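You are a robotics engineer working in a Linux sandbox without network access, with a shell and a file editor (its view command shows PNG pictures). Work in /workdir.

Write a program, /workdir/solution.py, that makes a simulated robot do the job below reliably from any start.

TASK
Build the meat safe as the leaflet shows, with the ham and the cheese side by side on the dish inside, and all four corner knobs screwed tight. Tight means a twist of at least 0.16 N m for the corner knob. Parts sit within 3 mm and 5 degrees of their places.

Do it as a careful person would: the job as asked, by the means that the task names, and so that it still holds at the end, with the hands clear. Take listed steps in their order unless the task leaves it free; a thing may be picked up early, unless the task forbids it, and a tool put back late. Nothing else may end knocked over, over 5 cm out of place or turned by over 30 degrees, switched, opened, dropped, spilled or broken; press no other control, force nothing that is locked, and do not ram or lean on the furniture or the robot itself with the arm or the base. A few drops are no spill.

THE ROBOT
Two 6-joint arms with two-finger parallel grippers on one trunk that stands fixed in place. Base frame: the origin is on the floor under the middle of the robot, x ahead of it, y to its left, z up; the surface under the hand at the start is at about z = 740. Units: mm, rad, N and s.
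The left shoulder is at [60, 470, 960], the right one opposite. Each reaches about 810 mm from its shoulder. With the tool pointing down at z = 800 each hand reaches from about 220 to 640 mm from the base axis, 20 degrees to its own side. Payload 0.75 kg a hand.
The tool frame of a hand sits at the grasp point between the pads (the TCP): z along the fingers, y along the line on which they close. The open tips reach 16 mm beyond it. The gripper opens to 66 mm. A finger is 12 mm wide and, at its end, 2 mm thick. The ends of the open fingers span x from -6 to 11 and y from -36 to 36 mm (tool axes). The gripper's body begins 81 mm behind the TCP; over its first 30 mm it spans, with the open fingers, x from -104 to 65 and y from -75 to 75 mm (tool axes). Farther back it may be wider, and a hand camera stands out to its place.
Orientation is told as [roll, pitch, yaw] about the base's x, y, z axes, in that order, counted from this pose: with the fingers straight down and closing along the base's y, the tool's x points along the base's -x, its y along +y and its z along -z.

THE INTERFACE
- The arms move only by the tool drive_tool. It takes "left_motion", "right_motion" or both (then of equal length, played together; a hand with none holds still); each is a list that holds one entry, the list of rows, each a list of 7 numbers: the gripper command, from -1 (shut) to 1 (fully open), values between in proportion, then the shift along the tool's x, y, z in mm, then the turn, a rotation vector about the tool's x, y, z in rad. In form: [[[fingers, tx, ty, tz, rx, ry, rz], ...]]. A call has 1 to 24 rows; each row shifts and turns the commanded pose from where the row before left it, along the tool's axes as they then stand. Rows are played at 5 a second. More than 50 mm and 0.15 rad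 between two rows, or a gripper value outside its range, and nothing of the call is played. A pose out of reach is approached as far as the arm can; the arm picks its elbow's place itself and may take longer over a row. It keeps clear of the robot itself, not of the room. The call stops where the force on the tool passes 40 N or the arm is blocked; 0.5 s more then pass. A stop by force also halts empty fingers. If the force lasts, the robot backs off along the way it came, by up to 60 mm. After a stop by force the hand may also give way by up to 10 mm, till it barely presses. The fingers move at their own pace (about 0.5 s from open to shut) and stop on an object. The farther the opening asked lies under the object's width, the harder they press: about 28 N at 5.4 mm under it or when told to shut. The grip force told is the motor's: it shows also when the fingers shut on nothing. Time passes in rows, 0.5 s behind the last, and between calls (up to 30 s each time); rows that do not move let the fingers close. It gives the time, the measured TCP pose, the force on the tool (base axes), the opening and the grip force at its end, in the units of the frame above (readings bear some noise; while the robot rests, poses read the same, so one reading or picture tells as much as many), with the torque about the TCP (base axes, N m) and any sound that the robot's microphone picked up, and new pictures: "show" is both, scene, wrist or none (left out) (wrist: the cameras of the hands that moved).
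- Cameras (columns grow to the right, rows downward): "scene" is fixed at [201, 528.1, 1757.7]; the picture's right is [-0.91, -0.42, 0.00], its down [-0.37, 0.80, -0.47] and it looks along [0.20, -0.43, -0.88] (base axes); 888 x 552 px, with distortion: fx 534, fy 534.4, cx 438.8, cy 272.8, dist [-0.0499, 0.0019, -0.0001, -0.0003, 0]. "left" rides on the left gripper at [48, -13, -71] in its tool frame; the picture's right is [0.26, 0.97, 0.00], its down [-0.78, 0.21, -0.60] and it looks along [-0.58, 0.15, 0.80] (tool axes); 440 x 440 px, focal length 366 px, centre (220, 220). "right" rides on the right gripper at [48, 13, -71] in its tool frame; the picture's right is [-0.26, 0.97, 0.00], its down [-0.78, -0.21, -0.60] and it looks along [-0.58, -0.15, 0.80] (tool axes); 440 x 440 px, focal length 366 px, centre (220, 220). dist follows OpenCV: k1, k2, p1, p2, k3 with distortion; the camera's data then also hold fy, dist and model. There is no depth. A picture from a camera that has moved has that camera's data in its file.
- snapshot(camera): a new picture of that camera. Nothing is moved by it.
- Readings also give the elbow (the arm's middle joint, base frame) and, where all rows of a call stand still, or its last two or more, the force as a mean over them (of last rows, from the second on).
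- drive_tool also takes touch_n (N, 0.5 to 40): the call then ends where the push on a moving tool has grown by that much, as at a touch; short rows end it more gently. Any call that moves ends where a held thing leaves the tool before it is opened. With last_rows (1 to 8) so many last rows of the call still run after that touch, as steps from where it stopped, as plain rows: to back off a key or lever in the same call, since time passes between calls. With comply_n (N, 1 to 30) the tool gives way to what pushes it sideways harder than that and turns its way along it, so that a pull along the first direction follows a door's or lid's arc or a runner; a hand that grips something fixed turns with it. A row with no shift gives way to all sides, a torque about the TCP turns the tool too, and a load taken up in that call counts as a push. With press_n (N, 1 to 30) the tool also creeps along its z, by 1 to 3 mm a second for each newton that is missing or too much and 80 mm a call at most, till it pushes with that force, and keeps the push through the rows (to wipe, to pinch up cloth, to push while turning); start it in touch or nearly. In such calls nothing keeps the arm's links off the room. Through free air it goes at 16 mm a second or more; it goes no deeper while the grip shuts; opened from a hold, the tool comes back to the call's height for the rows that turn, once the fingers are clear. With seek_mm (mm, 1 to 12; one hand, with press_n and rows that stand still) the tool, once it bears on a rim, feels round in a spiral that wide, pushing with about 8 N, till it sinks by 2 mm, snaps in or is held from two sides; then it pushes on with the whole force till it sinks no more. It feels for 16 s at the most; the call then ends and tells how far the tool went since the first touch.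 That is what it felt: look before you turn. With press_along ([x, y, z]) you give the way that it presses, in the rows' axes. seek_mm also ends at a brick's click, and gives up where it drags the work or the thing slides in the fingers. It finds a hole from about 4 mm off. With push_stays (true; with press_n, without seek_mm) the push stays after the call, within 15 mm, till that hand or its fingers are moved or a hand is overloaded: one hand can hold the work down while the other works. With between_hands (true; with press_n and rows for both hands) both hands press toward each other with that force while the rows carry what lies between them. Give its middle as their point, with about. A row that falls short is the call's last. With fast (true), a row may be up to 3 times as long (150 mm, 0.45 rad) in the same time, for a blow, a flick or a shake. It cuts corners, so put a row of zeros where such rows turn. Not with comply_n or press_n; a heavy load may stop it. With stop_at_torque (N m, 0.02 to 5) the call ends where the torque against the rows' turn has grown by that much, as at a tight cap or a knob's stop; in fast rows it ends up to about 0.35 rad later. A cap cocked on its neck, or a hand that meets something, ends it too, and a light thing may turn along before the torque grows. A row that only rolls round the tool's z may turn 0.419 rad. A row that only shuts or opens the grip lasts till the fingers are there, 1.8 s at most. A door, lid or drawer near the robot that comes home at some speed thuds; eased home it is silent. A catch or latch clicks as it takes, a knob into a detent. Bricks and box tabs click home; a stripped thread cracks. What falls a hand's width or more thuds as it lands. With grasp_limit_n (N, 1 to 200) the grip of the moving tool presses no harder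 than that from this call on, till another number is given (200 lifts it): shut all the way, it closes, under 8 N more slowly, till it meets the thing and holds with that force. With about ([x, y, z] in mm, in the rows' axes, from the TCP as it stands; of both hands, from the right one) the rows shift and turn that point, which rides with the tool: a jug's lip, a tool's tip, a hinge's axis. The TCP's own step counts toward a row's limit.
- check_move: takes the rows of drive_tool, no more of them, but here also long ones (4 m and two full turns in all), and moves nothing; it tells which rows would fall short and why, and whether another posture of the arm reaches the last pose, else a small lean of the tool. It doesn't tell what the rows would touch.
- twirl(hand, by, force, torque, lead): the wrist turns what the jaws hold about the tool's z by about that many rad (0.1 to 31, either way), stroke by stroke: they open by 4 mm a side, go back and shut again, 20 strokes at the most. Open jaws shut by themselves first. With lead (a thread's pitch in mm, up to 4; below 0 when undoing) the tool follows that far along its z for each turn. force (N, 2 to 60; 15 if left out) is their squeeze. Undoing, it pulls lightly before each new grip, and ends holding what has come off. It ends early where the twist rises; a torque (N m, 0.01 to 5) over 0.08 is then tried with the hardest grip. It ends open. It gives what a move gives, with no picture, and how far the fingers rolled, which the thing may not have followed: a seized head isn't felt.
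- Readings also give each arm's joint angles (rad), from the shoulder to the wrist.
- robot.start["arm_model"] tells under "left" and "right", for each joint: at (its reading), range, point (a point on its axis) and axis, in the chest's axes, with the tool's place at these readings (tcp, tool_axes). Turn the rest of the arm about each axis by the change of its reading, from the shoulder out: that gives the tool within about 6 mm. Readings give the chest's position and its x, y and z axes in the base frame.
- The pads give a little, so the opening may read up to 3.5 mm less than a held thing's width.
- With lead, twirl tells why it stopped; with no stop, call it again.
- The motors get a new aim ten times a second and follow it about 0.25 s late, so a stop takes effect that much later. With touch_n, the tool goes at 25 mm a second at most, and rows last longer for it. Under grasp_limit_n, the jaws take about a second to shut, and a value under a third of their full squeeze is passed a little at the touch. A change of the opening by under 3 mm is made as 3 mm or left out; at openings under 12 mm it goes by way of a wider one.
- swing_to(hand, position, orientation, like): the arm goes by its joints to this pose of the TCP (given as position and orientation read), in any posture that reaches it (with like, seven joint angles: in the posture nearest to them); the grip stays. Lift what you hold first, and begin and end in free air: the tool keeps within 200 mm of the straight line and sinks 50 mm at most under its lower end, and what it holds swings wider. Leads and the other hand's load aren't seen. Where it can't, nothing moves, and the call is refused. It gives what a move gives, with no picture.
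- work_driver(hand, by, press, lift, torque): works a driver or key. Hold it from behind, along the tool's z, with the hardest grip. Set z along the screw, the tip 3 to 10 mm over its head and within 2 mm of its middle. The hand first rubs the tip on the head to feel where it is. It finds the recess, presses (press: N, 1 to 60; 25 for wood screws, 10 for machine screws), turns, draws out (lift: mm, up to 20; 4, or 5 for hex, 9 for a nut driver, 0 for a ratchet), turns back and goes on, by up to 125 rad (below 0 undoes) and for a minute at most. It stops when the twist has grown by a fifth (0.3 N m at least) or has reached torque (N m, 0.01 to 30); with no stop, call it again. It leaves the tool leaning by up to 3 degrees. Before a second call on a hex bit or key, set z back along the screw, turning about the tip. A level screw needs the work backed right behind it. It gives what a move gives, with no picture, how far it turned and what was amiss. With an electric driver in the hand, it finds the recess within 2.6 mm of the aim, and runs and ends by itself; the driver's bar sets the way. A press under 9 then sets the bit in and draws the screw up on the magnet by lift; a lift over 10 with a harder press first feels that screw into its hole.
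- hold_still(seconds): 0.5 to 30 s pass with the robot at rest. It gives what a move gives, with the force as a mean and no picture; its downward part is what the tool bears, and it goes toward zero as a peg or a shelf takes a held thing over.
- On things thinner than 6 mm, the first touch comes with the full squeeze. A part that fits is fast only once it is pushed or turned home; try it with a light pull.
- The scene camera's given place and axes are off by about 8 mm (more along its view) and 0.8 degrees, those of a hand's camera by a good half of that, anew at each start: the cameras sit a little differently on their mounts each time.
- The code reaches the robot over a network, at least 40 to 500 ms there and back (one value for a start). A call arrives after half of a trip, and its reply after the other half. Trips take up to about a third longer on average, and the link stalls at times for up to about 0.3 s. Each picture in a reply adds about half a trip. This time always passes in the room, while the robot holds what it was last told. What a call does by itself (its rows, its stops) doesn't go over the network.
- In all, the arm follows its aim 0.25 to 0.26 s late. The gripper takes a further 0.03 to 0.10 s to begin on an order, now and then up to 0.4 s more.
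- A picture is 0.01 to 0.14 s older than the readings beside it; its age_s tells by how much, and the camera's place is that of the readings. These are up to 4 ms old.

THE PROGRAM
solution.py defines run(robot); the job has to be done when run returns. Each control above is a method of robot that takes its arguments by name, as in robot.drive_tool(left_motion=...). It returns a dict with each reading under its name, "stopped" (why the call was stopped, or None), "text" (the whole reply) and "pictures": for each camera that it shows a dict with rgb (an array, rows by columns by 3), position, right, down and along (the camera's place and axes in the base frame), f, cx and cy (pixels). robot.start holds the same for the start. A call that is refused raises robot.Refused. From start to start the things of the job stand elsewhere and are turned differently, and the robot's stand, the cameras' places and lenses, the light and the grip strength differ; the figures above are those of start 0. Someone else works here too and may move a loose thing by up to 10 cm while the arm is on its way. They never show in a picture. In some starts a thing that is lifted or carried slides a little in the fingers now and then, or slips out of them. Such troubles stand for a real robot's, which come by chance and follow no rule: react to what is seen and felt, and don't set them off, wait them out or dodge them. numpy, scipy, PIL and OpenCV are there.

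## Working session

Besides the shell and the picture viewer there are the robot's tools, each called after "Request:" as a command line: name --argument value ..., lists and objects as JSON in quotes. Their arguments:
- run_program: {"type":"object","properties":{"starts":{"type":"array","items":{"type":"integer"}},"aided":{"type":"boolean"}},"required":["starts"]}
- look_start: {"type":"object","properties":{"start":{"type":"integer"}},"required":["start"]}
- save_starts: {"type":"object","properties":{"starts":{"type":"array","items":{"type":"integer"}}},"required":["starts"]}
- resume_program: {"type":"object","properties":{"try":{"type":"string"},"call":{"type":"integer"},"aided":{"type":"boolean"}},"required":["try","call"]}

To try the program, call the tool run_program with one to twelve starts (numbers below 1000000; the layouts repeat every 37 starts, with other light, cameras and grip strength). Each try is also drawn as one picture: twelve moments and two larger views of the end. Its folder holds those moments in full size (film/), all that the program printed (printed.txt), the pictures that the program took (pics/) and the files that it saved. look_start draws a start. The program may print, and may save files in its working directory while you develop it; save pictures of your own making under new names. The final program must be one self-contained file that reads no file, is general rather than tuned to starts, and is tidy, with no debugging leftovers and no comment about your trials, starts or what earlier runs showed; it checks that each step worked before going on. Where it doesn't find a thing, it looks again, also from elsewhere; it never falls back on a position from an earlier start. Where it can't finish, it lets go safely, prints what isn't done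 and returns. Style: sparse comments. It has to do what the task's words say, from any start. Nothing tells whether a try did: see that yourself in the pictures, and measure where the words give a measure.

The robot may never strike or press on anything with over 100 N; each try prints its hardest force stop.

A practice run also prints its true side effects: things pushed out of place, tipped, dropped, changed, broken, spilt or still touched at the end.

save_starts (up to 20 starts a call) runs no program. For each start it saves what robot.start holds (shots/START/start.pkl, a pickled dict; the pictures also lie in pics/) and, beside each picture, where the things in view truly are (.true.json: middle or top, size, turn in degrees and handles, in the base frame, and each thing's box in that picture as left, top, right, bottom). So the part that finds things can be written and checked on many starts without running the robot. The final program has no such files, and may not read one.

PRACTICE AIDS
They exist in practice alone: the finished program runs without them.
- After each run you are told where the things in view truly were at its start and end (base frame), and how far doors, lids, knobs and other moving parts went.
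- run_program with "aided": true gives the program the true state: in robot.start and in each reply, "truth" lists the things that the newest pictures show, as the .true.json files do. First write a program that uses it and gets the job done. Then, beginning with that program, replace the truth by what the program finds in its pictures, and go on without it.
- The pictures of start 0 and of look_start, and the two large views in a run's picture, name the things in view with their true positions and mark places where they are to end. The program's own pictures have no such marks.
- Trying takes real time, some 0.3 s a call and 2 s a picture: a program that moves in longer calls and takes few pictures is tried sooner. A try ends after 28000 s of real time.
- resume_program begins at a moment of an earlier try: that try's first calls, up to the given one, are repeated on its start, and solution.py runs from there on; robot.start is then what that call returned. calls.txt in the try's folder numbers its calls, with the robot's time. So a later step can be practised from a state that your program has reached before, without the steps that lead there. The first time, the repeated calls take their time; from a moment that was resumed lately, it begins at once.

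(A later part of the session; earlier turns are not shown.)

```bash
cd /workdir; ls; wc -l src/*.py
```

```text
a1.py
a2.py
a3.py
a4.py
b1.py
b2.py
b3.py
b4.py
b5.py
b6.py
c1.py
c2.py
cal1.pkl
cal1.py
cal2.py
cal3.py
cal4.py
d1.py
d2.py
d3.py
d4.py
d5.py
e1.py
e10.py
e11.py
e12.py
e13.py
e14.py
e2.py
e3.py
e4.py
e5.py
e6.py
e7.py
e8.py
e9.py
ev.py
exp1.py
exp10.py
exp11.py
exp12.py
exp13.py
exp14.py
exp15.py
exp15a.py
exp16.py
exp17.py
exp2.py
exp3.py
exp4.py
exp5.py
exp6.py
exp7.py
exp8.py
exp9.py
final.py
fr1.py
kin0.py
lay.py
lib0.py
m1.py
m2.py
m3.py
m4.py
m5.py
mk.sh
montage.py
o1.txt
o2.txt
off.py
pics
pl1.py
plot.py
runs
s1.py
s2.py
shots
solution.py
src
src_bak1
src_bak2
src_bak3
src_bak4
src_bak5
src_bak6
st.py
start0
sub.py
t1.py
t2.py
t3.py
t4.py
t5.py
v
vw.py
   134 src/10_math.py
   200 src/20_arm.py
   322 src/30_vision.py
   197 src/40_parts.py
    59 src/50_calib.py
   145 src/60_rig.py
   167 src/70_survey.py
   159 src/75_plan.py
   380 src/80_handle.py
   175 src/85_job.py
    19 src/90_run.py
    77 src/dev.py
  2034 total
```

```bash
cd /workdir; cat src/10_math.py src/20_arm.py
```

```text
"""Builds the meat safe with both arms. Units: mm, rad, N; poses are 4x4 matrices."""
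import collections
import itertools
from contextlib import suppress
from functools import partial

import cv2
import numpy as np
from scipy.optimize import least_squares
from scipy.spatial.transform import Rotation

inv = np.linalg.inv
norm = np.linalg.norm
rad = np.radians
TABLE = 740.0
DOWN = np.diag([-1.0, 1.0, -1.0])


class Failed(Exception):
    """A step could not be done."""


class Again(Failed):
    """A step went wrong in a way that another go may mend; lost is a thing that has to be looked for."""

    def __init__(self, what, lost=None):
        super().__init__(what)
        self.lost = lost


# ---------------------------------------------------------------- geometry

def rot_x(a):
    c, s = np.cos(a), np.sin(a)
    return np.array([[1, 0, 0], [0, c, -s], [0, s, c]])


def rot_y(a):
    c, s = np.cos(a), np.sin(a)
    return np.array([[c, 0, s], [0, 1, 0], [-s, 0, c]])


def rot_z(a):
    c, s = np.cos(a), np.sin(a)
    return np.array([[c, -s, 0], [s, c, 0], [0, 0, 1]])


def pose(p=(0, 0, 0), R=None):
    T = np.eye(4)
    T[:3, 3] = p
    if R is not None:
        T[:3, :3] = R
    return T


def flat(x, y, z, yaw=0.0):
    return pose((x, y, z), rot_z(yaw))


def twist(v):
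    return pose(v[:3], cv2.Rodrigues(np.array(v[3:6], float))[0])


def untwist(T):
    return np.r_[T[:3, 3], Rotation.from_matrix(T[:3, :3]).as_rotvec()]


def apply(T, points):
    return np.asarray(points, float) @ T[:3, :3].T + T[:3, 3]


def shifted(T, d):
    return pose(T[:3, 3] + d, T[:3, :3])


def raised(T, dz):
    return shifted(T, (0, 0, dz))


def blend(A, B, t):
    turn = untwist(inv(A) @ B)[3:]
    return pose(A[:3, 3] * (1 - t) + B[:3, 3] * t, A[:3, :3] @ cv2.Rodrigues(turn * t)[0])


def wrap(a, period=2 * np.pi):
    return (a + period / 2) % period - period / 2


def yaw_of(T):
    return np.arctan2(T[1, 0], T[0, 0])


def lean_of(T):
    return np.arccos(np.clip(T[2, 2], -1, 1))


def hand(p, yaw=0.0, tilt=0.0, roll=0.0):
    """Tool pose: fingers down, then tipped by tilt toward the heading yaw."""
    return pose(p, rot_z(yaw) @ rot_y(-tilt) @ rot_x(roll) @ DOWN)


def boxes(*corners):
    """Boxes given by their low and high corners, each as a 3x5 array of axes, middle and half sizes."""
    return np.array([np.c_[np.eye(3), np.add(a, b) / 2, np.abs(np.subtract(b, a)) / 2] for a, b in corners]).reshape(-1, 3, 5)


def moved(T, B):
    out = np.concatenate([T[:3, :3] @ B[:, :, :4], B[:, :, 4:]], axis=2)
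    out[:, :, 3] += T[:3, 3]
    return out


def gap(A, B, enough=60.0):
    """The least separation of any box of A from any of B; below zero where they overlap."""
    d = B[None, :, :, 3] - A[:, None, :, 3]
    rough = (np.abs(np.einsum("abi,bij->abj", d, B[:, :, :3])) - B[:, :, 4]).max(2) - norm(A[:, :, 4], axis=1)[:, None]
    i, j = np.nonzero(rough < enough)
    if not len(i):
        return enough
    a, b = A[i], B[j]
    u, v = a[:, :, :3].transpose(0, 2, 1), b[:, :, :3].transpose(0, 2, 1)
    axes = np.concatenate([u, v, np.cross(u[:, :, None], v[:, None]).reshape(-1, 9, 3) + 1e-9], axis=1)
    axes /= norm(axes, axis=2, keepdims=True)
    apart = np.abs(axes @ d[i, j][..., None]) - np.abs(axes @ a[:, :, :3]) @ a[:, :, 4:] - np.abs(axes @ b[:, :, :3]) @ b[:, :, 4:]
    return min(enough, apart.max(1).min())


def hidden(points, eye, B):
    """Which points the boxes hide from the eye."""
    start = np.einsum("pbi,bij->pbj", points[:, None] - B[:, :, 3], B[:, :, :3])
    ray = np.einsum("bi,bij->bj", eye - B[:, :, 3], B[:, :, :3]) - start + 1e-9
    a, b = (0.35 - B[:, :, 4] - start) / ray, (B[:, :, 4] - 0.35 - start) / ray
    enter, leave = np.minimum(a, b).max(2), np.maximum(a, b).min(2)
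    return ((enter < leave) & (leave > 0) & (enter < 1)).any(1)


# ---------------------------------------------------------------- arms

UPPER = np.array([59.55, 0.0, 300.0])
FOREARM = 300.0
TOOL = 199.8
OPEN = 66.0
LOW = np.array([-3.0, -1.7, 0.52, -2.9, 0.22, -2.99])
HIGH = np.array([3.0, 1.21, 3.0, 2.9, 2.14, 2.99])
SOFTNESS = np.array([0, 18, 33, 42, 40, 0]) * 1e-6
FINGER = boxes(((-7.5, 0, 16), (8.5, 4.5, 9)), ((-10.5, 0, 9), (10.5, 9, -3)), ((-15, 0, -3), (15, 15, -20)),
               ((-20, 0, -20), (20, 23, -40)), ((-25, 0, -40), (25, 31, -62)))
GRIPPER = boxes(((-22, -75, -60), (22, 75, -105)), ((35, -33, -62), (66, 33, -97)), ((-105, -25, -86), (-45, 25, -142)),
                ((-60, -34, -81), (50, 34, -135)), ((-34, -34, -135), (34, 34, -225)))
LIMB = boxes(((-32, -32, -20), (32, 32, FOREARM + 20)))


def fingers(opening):
    one = moved(pose((0, opening / 2, 0)), FINGER)
    return np.concatenate([one, moved(pose(R=np.diag([1.0, -1.0, 1.0])), one)])


class Arm:
    """One arm: its calibrated kinematics, and motion that allows for sag and joint friction."""

    def __init__(self, rig, side):
        self.rig, self.side = rig, side
        model = rig.robot.start["arm_model"][side]
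        self.shoulder = np.add(model["point"][1], (0, 0, round(rig.robot.start["chest position"][2])))
        self.sign = np.sign(model["axis"][0][2])
        self.read(rig.robot.start)
        picture = rig.robot.start["pictures"][side]
        self.nominal_mount = inv(self.forward(self.q)) @ camera_pose(picture)
        self.calibrate(np.zeros(17))
        self.bias = np.array([0, -8, 0, 0, 1, 0]) * 1e-3
        self.band = np.array([5, 11, 8.5, 3, 3, 5]) * 1e-3
        self.cmd = self.q + self.sag(self.q)
        self.synced = False
        self.opening = OPEN
        self.held = None
        self.reserved = boxes()

    def calibrate(self, v):
        """v: joint offsets (6), camera mount error (6), shift (3) and tilt (2) of the arm's foot."""
        self.errors = v
        self.mount = self.nominal_mount @ twist(v[6:12])
        self.root = pose(self.shoulder) @ twist(np.r_[v[12:17], 0]) @ pose(-self.shoulder)
        self.unroot = inv(self.root)

    def links(self, q):
        A = rot_z(self.sign * q[0]) @ rot_y(q[1])
        B = A @ rot_y(q[2])
        R = B @ rot_z(self.sign * q[3]) @ rot_y(q[4]) @ rot_z(self.sign * q[5])
        elbow = self.shoulder + A @ UPPER
        wrist = elbow + B[:, 2] * FOREARM
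        return pose(elbow, B), pose(wrist + R[:, 2] * TOOL, R)

    def forward(self, q):
        return self.links(q)[1]

    def body(self, q=None, opening=None, load=None):
        """Boxes round forearm, gripper and fingers, and round a load given in the tool's axes."""
        forearm, T = (self.root @ link for link in self.links((self.q if q is None else q) + self.errors[:6]))
        parts = [GRIPPER, fingers(self.width if opening is None else opening)] + ([] if load is None else [load])
        return np.concatenate([moved(forearm, LIMB), moved(T, np.concatenate(parts))])

    def inverse(self, T):
        w = T[:3, 3] - TOOL * T[:3, 2] - self.shoulder
        upper, kink = norm(UPPER), np.arctan2(UPPER[0], UPPER[2])
        c = (w @ w - upper ** 2 - FOREARM ** 2) / (2 * upper * FOREARM)
        if abs(c) >= 1:
            return None
        bend, waist = np.arccos(c), np.arctan2(w[1], w[0])
        lift = np.arctan2(norm(w[:2]), w[2]) - np.arctan2(FOREARM * np.sin(bend), upper + FOREARM * c)
        M = (rot_z(waist) @ rot_y(lift + bend)).T @ T[:3, :3]
        return np.array([self.sign * waist, lift - kink, bend + kink, self.sign * np.arctan2(M[1, 2], M[0, 2]),
                         np.arccos(np.clip(M[2, 2], -1, 1)), self.sign * np.arctan2(M[2, 1], -M[2, 0])])

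    def tool(self, q=None):
        """Where the TCP truly is at the readings q."""
        return self.root @ self.forward((self.q if q is None else q) + self.errors[:6])

    def heading(self, point):
        return np.arctan2(*(point - self.shoulder)[1::-1])

    def joints(self, T, margin=0.0):
        """The readings at which the TCP truly is at T, or None if out of reach."""
        q = self.inverse(self.unroot @ T)
        if q is None:
            return None
        q = q - self.errors[:6]
        room = margin * np.array([0, 0.2, 1, 1, 1, 0.7])
        return q if np.all(q > LOW + room) and np.all(q < HIGH - room) else None

    def read(self, reply):
        side = self.side
        q = np.array(reply[side + "_joint angles"])[[0, 1, 3, 4, 5, 6]]
        told = pose(reply[side + "_position"], Rotation.from_euler("xyz", reply[side + "_orientation"]).as_matrix() @ DOWN)
        here = self.forward(q)
        weight = np.array([14, 14, 14, 2500, 2500, 2500])
        J = np.array([untwist(inv(here) @ self.forward(q + 1e-5 * e)) / 1e-5 * weight for e in np.eye(6)]).T
        self.q = q + np.linalg.solve(J.T @ J + 2500 ** 2 * np.eye(6), J.T @ (untwist(inv(here) @ told) * weight))
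        self.width = reply[side + "_grip_width"]
        self.force = np.array(reply[side + "_wrist_force"])
        self.twist = reply[side + "_moment"][2]

    def jacobian(self, q):
        return np.array([self.forward(q + 1e-4 * e)[:3, 3] for e in np.eye(6)] - self.forward(q)[:3, 3]).T / 1e-4

    def sag(self, q):
        """How far the command has to lie beyond q to bear the arm's weight."""
        return self.bias + self.jacobian(q)[2] * SOFTNESS

    def lose_sync(self):
        self.cmd, self.synced = self.q + self.sag(self.q), False

    def sync(self):
        """In free air, makes the commanded pose known again."""
        if not self.synced:
            with suppress(Again):
                self.swing(self.q)

    def swing(self, q):
        cmd = q + self.sag(q)
        T = self.forward(cmd)
        angles = Rotation.from_matrix(T[:3, :3] @ DOWN).as_euler("xyz")
        self.rig.call("swing_to", hand=self.side, position=T[:3, 3].tolist(), orientation=angles.tolist(),
                      like=np.insert(cmd, 2, 0).tolist())
        self.cmd, self.synced = cmd, True

    def drive(self, steps, **options):
        rows = [[2 * self.opening / OPEN - 1, *map(float, step)] for step in steps]
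        for k in range(0, len(rows), 24):
            reply = self.rig.call("drive_tool", **{self.side + "_motion": [rows[k:k + 24]]}, **options)
            if reply["stopped"]:
                self.lose_sync()
                raise Again(f"{self.side} arm stopped: {reply['stopped']}")

    def play(self, cmds, rest=0):
        """Drives through the commanded joint angles cmds, one row each."""
        steps, T = [], self.forward(self.cmd)
        for cmd in cmds:
            goal = self.forward(cmd)
            step = untwist(inv(T) @ goal)
            parts = int(max(norm(step[:3]) / 49, norm(step[3:]) / 0.148)) + 1
            way = [blend(T, goal, k / parts) for k in range(parts + 1)]
            steps += [untwist(inv(a) @ b) for a, b in zip(way, way[1:])]
            T, self.cmd = goal, cmd
        self.drive(steps + [[0] * 6] * rest)

    def roll(self, turn, rest=0):
        """Turns the tool about its own z, by the last joint alone."""
        count = int(abs(turn) / 0.41) + 1
        self.cmd = self.cmd + (0, 0, 0, 0, 0, self.sign * turn)
        self.drive([[0, 0, 0, 0, 0, turn / count]] * count + [[0] * 6] * rest)

    def line(self, q, goal, step):
        """Joint angles along the straight way from q to the pose goal; None if the way leaves the arm's reach."""
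        start = self.tool(q)
        gap = untwist(inv(start) @ goal)
        count = int(max(norm(gap[:3]) / step, norm(gap[3:]) / min(0.13, step / 150))) + 1
        way = [self.joints(blend(start, goal, k / count), -0.04) for k in range(1, count + 1)]
        if any(w is None for w in way) or np.abs(np.diff([q] + way, axis=0)).max() > 0.4:
            return None
        return way

    def follow(self, way, rest=0, free=True):
        """Goes through the joint angles of way, leading each joint by its friction, which it learns in free air."""
        cmds, last = [], self.q
        lead = np.clip(self.cmd - self.q - self.sag(self.q), -self.band, self.band)
        for q in way:
            lead = np.clip(lead + 4 * (q - last), -self.band, self.band)
            cmds.append(q + self.sag(q) + lead)
            last = q
        self.play(cmds, rest)
        if free and self.synced and last[2] > LOW[2] + 0.08 and norm(self.tool()[:3, 3] - self.tool(last)[:3, 3]) < 14:
            whole = np.clip(last - self.q, -0.02, 0.02) * (np.abs(lead) > 0.95 * self.band)
            miss = np.clip(whole, -0.007, 0.007)
            self.bias = self.bias + 0.2 * miss + 0.4 * (whole - miss)
            self.band = np.clip(self.band + 0.06 * miss * np.sign(lead), 0.001, 0.03)

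    def move(self, *goals, step=25.0, rest=0, free=True):
        """Straight moves, step mm a row."""
        way = [self.q]
        for goal in goals:
            part = self.line(way[-1], goal, step)
            if part is None:
                raise Again(f"the {self.side} arm cannot reach {goal[:3, 3].round()}")
            way += part
        self.follow(way[1:], rest, free)

    def jaws(self, opening, force=200, rest=2):
        self.opening = float(np.clip(opening, 0, OPEN))
        self.drive([[0] * 6] * rest, grasp_limit_n=force)


def camera_pose(picture):
    u, _, vt = np.linalg.svd(np.array([picture["right"], picture["down"], picture["along"]], float).T)
    return pose(picture["position"], u @ vt)
```

```bash
cd /workdir; cat src/30_vision.py
```

```text
# ---------------------------------------------------------------- seeing

BRIGHT = np.array([0.45, 0.45, 0.1])
TILTS = (0, 0.2, 0.35, 0.5, 0.6, 0.7, 0.8, 0.9, -0.2, -0.35, -0.5, -0.6, -0.7)
UP = np.array([0.0, 0.0, 1.0])
FINGER_OUTLINE = np.array([(x, y, z) for z, half, thick in ((17, 7, 4), (-30, 18, 22), (-62, 26, 34))
                           for x in (-half, half) for y in (-1, thick)], float)
Grasp = collections.namedtuple("Grasp", "cost pose entry doubt", defaults=[None, 0.0])


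class Shape:
    """Sample points on a part's edges, with boxes for the room it takes (solid) and for what it hides (opaque).

    An edge point has a place, a direction, the normals of its two faces, a flag for when both faces show (1 the
    first is the brighter, 0 either may be, -1 no edge is seen) and a tint: the colour that the part has more of
    than its surroundings. Pure parts are seen by that colour alone.
    """

    def __init__(self, tint, solid, opaque=None, pure=False, top=None):
        self.tint, self.pure = np.array(tint, float), pure
        self.top = self.tint if top is None else top
        self.solid, self.opaque = solid, solid if opaque is None else opaque
        self.edges = np.zeros((0, 16))
        self.hulls = []
        self.round, self.wobble, self.rough = False, 1.0, 0.0
        self.foot = (solid[:, 2, 4] - solid[:, 2, 3]).max()

    def hold(self, width, opening, spots, force=200, rise=30, tilts=TILTS, leans=(0,), skews=(0,), squares=1.0, core=slice(None)):
        """Lists the grasps at the spots (place, heading, cost). A tool that leans or is askew squares the part by the given share."""
        self.width, self.opening, self.force, self.rise, self.grasps = width, opening, force, rise, []
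        for (place, yaw, cost), tilt, lean, skew in itertools.product(spots, tilts, leans, skews):
            G = hand(place, yaw, tilt)
            pivot = pose((*apply(G, (0, 0, 8))[:2], place[2] - 12))
            entry = pivot @ flat(0, 0, 0, skew) @ twist(np.r_[0, 0, 0, lean * np.cross(UP, G[:3, 1])]) @ inv(pivot) @ G
            if lean:
                entry = raised(entry, max(0, 3 - gap(moved(entry, fingers(opening)), boxes(((-300, -300, -99), (300, 300, 0))))))
            if gap(moved(entry, GRIPPER), self.solid) > 4 and gap(moved(entry, fingers(opening)), self.solid[core]) > 0.5:
                cost += 2 * tilt ** 2 + 0.3 * (tilt < 0) + 5 * abs(lean) + 4 * abs(skew)
                self.grasps.append(Grasp(cost, blend(entry, G, squares), entry, np.hypot(lean, skew) * (1 - squares) / 2))
        self.grasps.sort(key=lambda g: g.cost)

    def line(self, a, b, first, second, crease, step=4.0, trim=1.0):
        a, b = np.array(a, float), np.array(b, float)
        length = norm(b - a)
        count = max(1, round((length - 2 * trim) / step))
        t = trim + (np.arange(count) + 0.5) / count * (length - 2 * trim)
        d = (b - a) / length
        tint = self.top if first[2] > 0.9 else self.tint
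        rows = np.hstack([a + t[:, None] * d, np.tile(np.r_[d, first, second, crease, tint], (count, 1))])
        self.edges = np.vstack([self.edges, rows])

    def rim(self, outline, z, facing=1, crease=1, step=4.0, trim=1.0):
        """outline runs anticlockwise round solid material, clockwise round a hole."""
        for a, b in zip(outline, np.roll(outline, -1, 0)):
            out = np.array([b[1] - a[1], a[0] - b[0], 0]) / norm(b - a)
            self.line((*a, z), (*b, z), facing * UP, out, crease, step, trim)

    def uprights(self, outline, low, high, crease=0, step=6.0):
        for before, a, after in zip(np.roll(outline, 1, 0), outline, np.roll(outline, -1, 0)):
            faces = [np.array([d[1], -d[0], 0]) / norm(d) for d in (a - before, after - a)]
            self.line((*a, low), (*a, high), *faces, crease, step)

    def hull(self, points, tint, count=48):
        """A rounded part of the shape, whose outline depends on where it is seen from."""
        self.hulls.append((points, np.broadcast_to(tint, points.shape), count))

    def seen_from(self, eye):
        rows = [self.edges]
        for body, tints, count in self.hulls:
            rays = body - eye
            axes = np.linalg.svd(rays.mean(0)[None])[2]
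            order = cv2.convexHull((rays @ axes[1:].T / (rays @ axes[:1].T)).astype(np.float32), returnPoints=False)[:, 0]
            ring = body[order]
            sides = np.roll(ring, -1, 0) - ring
            ends = np.cumsum(norm(sides, axis=1))
            marks = np.arange(0.5, count) / count * ends[-1]
            k = np.searchsorted(ends, marks)
            along = sides[k] / norm(sides[k], axis=1)[:, None]
            points = ring[k] + sides[k] + along * (marks - ends[k])[:, None]
            front = (eye - points) / norm(eye - points, axis=1)[:, None]
            out = np.cross(along, front)
            out *= (np.sign((out * (points - ring.mean(0))).sum(1)) / norm(out, axis=1))[:, None]
            rows.append(np.c_[points, along, front, out - 0.3 * front, -np.ones(count), tints[order[k]]])
        return np.vstack(rows)


def turned(*profile):
    """Points on a round body with these radii and heights."""
    return np.vstack([np.c_[circle(radius, 32), np.full(32, z)] for radius, z in profile])


def rectangle(half_x, half_y, x=0.0, y=0.0):
    return np.array([(1, -1), (1, 1), (-1, 1), (-1, -1)]) * (half_x, half_y) + (x, y)


def circle(radius, count=16, x=0.0, y=0.0):
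    a = np.arange(count) * 2 * np.pi / count
    return np.c_[np.cos(a), np.sin(a)] * radius / np.cos(np.pi / count) + (x, y)


class Thing:
    """A part at the pose T. It stands on another thing, or on the table; grip is its pose in the hand that holds it."""

    def __init__(self, name, shape, T, on=None):
        self.name, self.shape, self.T, self.on = name, shape, T, on
        self.grip, self.origin, self.doubt = None, None, 0.0


class View:
    """A hand camera's picture with the camera's calibrated pose."""

    def __init__(self, picture, arm):
        self.rgb, self.arm, self.q = picture["rgb"], arm, arm.q.copy()
        self.f, self.centre = picture["f"], np.array([picture["cx"], picture["cy"]]) - 0.5
        self.size = np.array(self.rgb.shape[1::-1])
        self.image = cv2.GaussianBlur(self.rgb.astype(np.float32), (0, 0), 0.7)
        self.T = arm.tool() @ arm.mount
        self.blockers = arm.rig.other(arm).body()
        self.carried = {a.held: (a, a.tool()) for a in arm.rig.arms if a.held}
        self.free = np.ones(self.rgb.shape[:2], np.uint8)
        for side in (-1, 1):
            finger = apply(arm.tool(), (FINGER_OUTLINE + (0, arm.width / 2, 0)) * (1, side, 1))
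            cv2.fillConvexPoly(self.free, cv2.convexHull(self.project(finger)[0].astype(np.int32)), 0)

    def undo(self, thing):
        """The motion that takes a held thing back to where it was when the picture was taken."""
        arm, then = self.carried.get(thing, (None, None))
        return then @ inv(arm.tool()) if arm and arm.held is thing else np.eye(4)

    def project(self, points, T=None):
        local = apply(inv(self.T if T is None else T), points)
        return local[..., :2] / np.maximum(local[..., 2:], 1) * self.f + self.centre, local

    def shows(self, uv):
        inside = np.all((uv > 3) & (uv < self.size - 4), axis=-1)
        at = np.clip(uv + 0.5, 0, self.size - 1).astype(int)
        return inside & (self.free[at[..., 1], at[..., 0]] > 0)

    def on_plane(self, uv, z):
        rays = np.c_[(np.atleast_2d(uv) - self.centre) / self.f, np.ones(len(np.atleast_2d(uv)))] @ self.T[:3, :3].T
        return self.T[:3, 3] + rays * (z - self.T[2, 3]) / np.minimum(rays[:, 2:], -1e-3)


def opaque(things):
    return np.concatenate([boxes()] + [moved(t.T, t.shape.opaque) for t in things])


def solid(things):
    return np.concatenate([boxes()] + [moved(t.T, t.shape.solid) for t in things])


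def outline(view, thing, T, camera, cover):
    """The edge points of thing at T that face the camera: places on it, pixels, normals and expected colour steps."""
    eye = apply(inv(T), camera[:3, 3])
    E = thing.shape.seen_from(eye)
    sight = eye - E[:, :3]
    sight /= norm(sight, axis=1)[:, None]
    a, b = (sight * E[:, 6:9]).sum(1), (sight * E[:, 9:12]).sum(1)
    crease = (a > 0) & (b > 0)
    keep = (np.maximum(a, b) > 0.04) & ~(crease & (E[:, 12] < 0))
    keep[keep] = ~hidden(apply(T, E[keep, :3]), camera[:3, 3], cover)
    E, a, crease = E[keep], a[keep], crease[keep]
    uv = view.project(apply(T, E[:, :3]), camera)[0]
    along = view.project(apply(T, E[:, :3] + 0.1 * E[:, 3:6]), camera)[0] - uv
    normal = along[:, ::-1] * (1, -1) / (norm(along, axis=1)[:, None] + 1e-12)
    face, edge = np.where(a[:, None] > 0, E[:, 6:9], E[:, 9:12]), np.where(a[:, None] > 0, E[:, 9:12], E[:, 6:9])
    into = (edge * face).sum(1)[:, None] * face - edge
    inward = view.project(apply(T, E[:, :3] + 0.1 * into), camera)[0] - uv
    normal *= np.where((inward * normal).sum(1) < 0, -1, 1)[:, None]
    want = np.where(crease[:, None], E[:, 12:13] * BRIGHT, np.where(a[:, None] > 0, E[:, 13:], thing.shape.tint))
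    return E[:, :3], uv, normal, want


def find_edges(view, uv, normal, want, pure, reach):
    """Looks along each normal for the likeliest edge; gives its offset in pixels and its contrast."""
    t = np.arange(-reach - 1.5, reach + 1.6, 0.5)
    profile = 0
    for k in (-1.2, 0, 1.2):
        grid = ((uv + k * normal[:, ::-1] * (1, -1))[:, None] + t[:, None] * normal[:, None]).astype(np.float32)
        profile = profile + cv2.remap(view.image, grid, None, cv2.INTER_LINEAR, borderMode=cv2.BORDER_REPLICATE) / 3
    step = profile[:, 4:] - profile[:, :-4]
    level = (profile[:, 4:] + profile[:, :-4]) / 2 + 20
    t = t[2:-2]
    agree = (step / level * want[:, None]).sum(2)
    size = norm(step, axis=2)
    contrast = size / level.mean(2) / 1.73
    if pure:
        size = contrast = np.where(want.min(1, keepdims=True) < -1, agree, contrast)
    peak = np.zeros(size.shape, bool)
    peak[:, 1:-1] = (size[:, 1:-1] >= size[:, :-2]) & (size[:, 1:-1] > size[:, 2:])
    contrast = np.clip(contrast, 0, 0.3) * peak * np.where(agree < -0.01, 0.15, 1)
    j = np.clip((contrast * np.exp(-(t / reach) ** 2)).argmax(1), 1, len(t) - 2)
    i = np.arange(len(uv))
    a, b, c = size[i, j - 1], size[i, j], size[i, j + 1]
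    return t[j] + 0.5 * np.clip(0.5 * (a - c) / np.minimum(a - 2 * b + c, -1e-9), -1, 1), contrast[i, j]


class Freedom:
    """Lets things move together: sigma is how far, along and about the axes of frame."""

    def __init__(self, things, sigma, frame=None):
        self.things = list(things)
        self.frame = (self.things[0].T if frame is None else frame).copy()
        self.sigma = np.maximum(np.array(sigma, float), [1e-3] * 3 + [1e-6] * 3)
        self.x = np.zeros(6)
        self.spread = self.sigma

    def motion(self):
        return self.frame @ twist(self.x) @ inv(self.frame)


def resting(things, shift, turn, frame=None, height=0.3):
    return Freedom(things, (shift, shift, height, 0, 0, turn), frame)


STEADY = (0.3, 0.3, 0.3, 1e-3, 1e-3, 1e-3)
FAIR = (0.5, 0.5, 0.5, 2e-3, 2e-3, 2e-3)
LOOSE = (1.0, 1.0, 1.0, 4e-3, 4e-3, 4e-3)
FINE = (4, 3, 2.5, 2)
WIDE = (10, 7, 5, 3.5, 2.5, 2)


def fit(views, freedoms, world, reaches=FINE, camera=STEADY, riders=()):
    """Moves the freed things till their edges lie on those in the views; gives each one's share of edges found."""
    things = list(dict.fromkeys(t for f in freedoms for t in f.things))
    world = list(dict.fromkeys(list(world) + things))
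    first = {t: t.T.copy() for t in things}
    eyes = [Freedom([], camera, v.T) for v in views]
    blocks = list(freedoms) + eyes
    prior = np.concatenate([b.sigma for b in blocks]) ** -2

    def place():
        for t in things:
            t.T = first[t]
            for f in reversed(freedoms):
                if t in f.things:
                    t.T = f.motion() @ t.T

    for reach in reaches:
        matches, shown = [], dict.fromkeys(things, 0)
        for view, eye in zip(views, eyes):
            cover = np.concatenate([view.blockers] + [moved(view.undo(t) @ t.T, t.shape.opaque) for t in world])
            for t in (t for t in things if t not in riders):
                points, uv, normal, want = outline(view, t, view.undo(t) @ t.T, eye.frame @ twist(eye.x), cover)
                ok = view.shows(uv + reach * normal) & view.shows(uv - reach * normal)
                if not ok.any():
                    continue
                points, uv, normal = points[ok], uv[ok], normal[ok]
                offset, contrast = find_edges(view, uv, normal, want[ok], t.shape.pure, reach)
                shown[t] += len(points)
                ok = contrast > 0.035
                matches.append((view, eye, inv(view.undo(t)) @ eye.frame, t, points[ok], normal[ok], (uv + offset[:, None] * normal)[ok],
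                                np.minimum(contrast[ok] / 0.15, 1)))
        for _ in range(4):
            x = np.concatenate([b.x for b in blocks])
            H, g, found = np.diag(prior), prior * x, dict.fromkeys(things, 0)
            for view, eye, lens, t, points, normal, target, trust in matches:
                C = lens @ twist(eye.x)
                X = apply(t.T, points)
                uv, local = view.project(X, C)
                r = ((uv - target) * normal).sum(1)
                slope = np.c_[normal, -(normal * local[:, :2]).sum(1) / local[:, 2]] * view.f / local[:, 2:] @ C[:3, :3].T
                J = np.zeros((len(r), len(x)))
                for k, b in enumerate(blocks):
                    if b is eye or t in b.things:
                        F = lens if b is eye else b.frame
                        part = np.c_[slope @ F[:3, :3], np.cross(X - apply(F, b.x[:3]), slope) @ F[:3, :3]]
                        J[:, 6 * k:6 * k + 6] = -part if b is eye else part
                w = trust / (1 + (r / (0.25 * reach)) ** 2) / (0.35 * reach) ** 2
                H += J.T @ (J * w[:, None])
                g += J.T @ (w * r)
                found[t] += (np.abs(r) < np.maximum(1.1, t.shape.rough * view.f / local[:, 2])).sum()
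            x = x - np.linalg.solve(H, g)
            for k, b in enumerate(blocks):
                b.x = x[6 * k:6 * k + 6]
            place()
    covariance = inv(H)
    for k, b in enumerate(blocks):
        b.covariance = covariance[6 * k:6 * k + 6, 6 * k:6 * k + 6]
        b.spread = np.sqrt(np.diag(b.covariance))
    for t in things:
        t.found, t.shown = found[t], shown[t]
    return [found[t] / max(shown[t], 12) for t in things]


def scan(views, things, frame, half, yaws, step, keep=3):
    """Tries the things, as one body, on a grid in frame's x-y plane; gives the motions that suit the views best."""
    xs, ys = (np.arange(-int(h / step), int(h / step) + 1) * step for h in np.broadcast_to(half, 2))
    grid = np.array([(x, y, 0) for x in xs for y in ys], float) @ frame[:3, :3].T
    scores = np.zeros((len(yaws), len(grid)))
    turns = [frame @ pose(R=rot_z(a)) @ inv(frame) for a in yaws]
    for view in views:
        blur = np.clip(0.55 * step * view.f / norm(frame[:3, 3] - view.T[:3, 3]), 1.0, 7.0)
        soft = cv2.GaussianBlur(np.log(view.image + 20), (0, 0), blur) * blur * 2.5 / 8
        slopes = np.stack([cv2.Sobel(soft, -1, 1, 0), cv2.Sobel(soft, -1, 0, 1)], 2).reshape(*soft.shape[:2], 6)
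        usable = cv2.erode(view.free, np.ones((3, 3)), iterations=int(blur), borderValue=0)
        slopes *= usable[..., None]
        shifts = (grid @ view.T[:3, :3]).astype(np.float32)
        for thing, (k, turn) in itertools.product(things, enumerate(turns)):
            T = turn @ thing.T
            points, _, normal, want = outline(view, thing, T, view.T, moved(turn, opaque(things)))
            pick = np.nonzero(want.any(1))[0]
            pick = pick[::max(1, len(pick) * len(things) // 110)]
            if not len(pick):
                continue
            local = view.project(apply(T, points[pick]))[1].astype(np.float32)[None] + shifts[:, None]
            uv = local[..., :2] / np.maximum(local[..., 2:], 1) * np.float32(view.f) + view.centre.astype(np.float32)
            weights = (normal[pick, :, None] * want[pick, None, :]).reshape(-1, 6).astype(np.float32)
            value = 0
            for channels in (slice(0, 3), slice(3, 6)):
                seen = cv2.remap(np.ascontiguousarray(slopes[..., channels]), uv, None, cv2.INTER_LINEAR)
                value = value + np.einsum("gpc,pc->gp", seen, weights[:, channels])
            scores[k] += np.clip(value / 0.3, -0.7, 1).sum(1)
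    best = []
    for _ in range(keep):
        k, j = np.unravel_index(scores.argmax(), scores.shape)
        best.append(pose(grid[j]) @ turns[k])
        near = np.abs(np.arange(len(yaws)) - k) <= 2
        scores[np.ix_(near, norm(grid - grid[j], axis=1) < 3.1 * step)] = -np.inf
    return best
```

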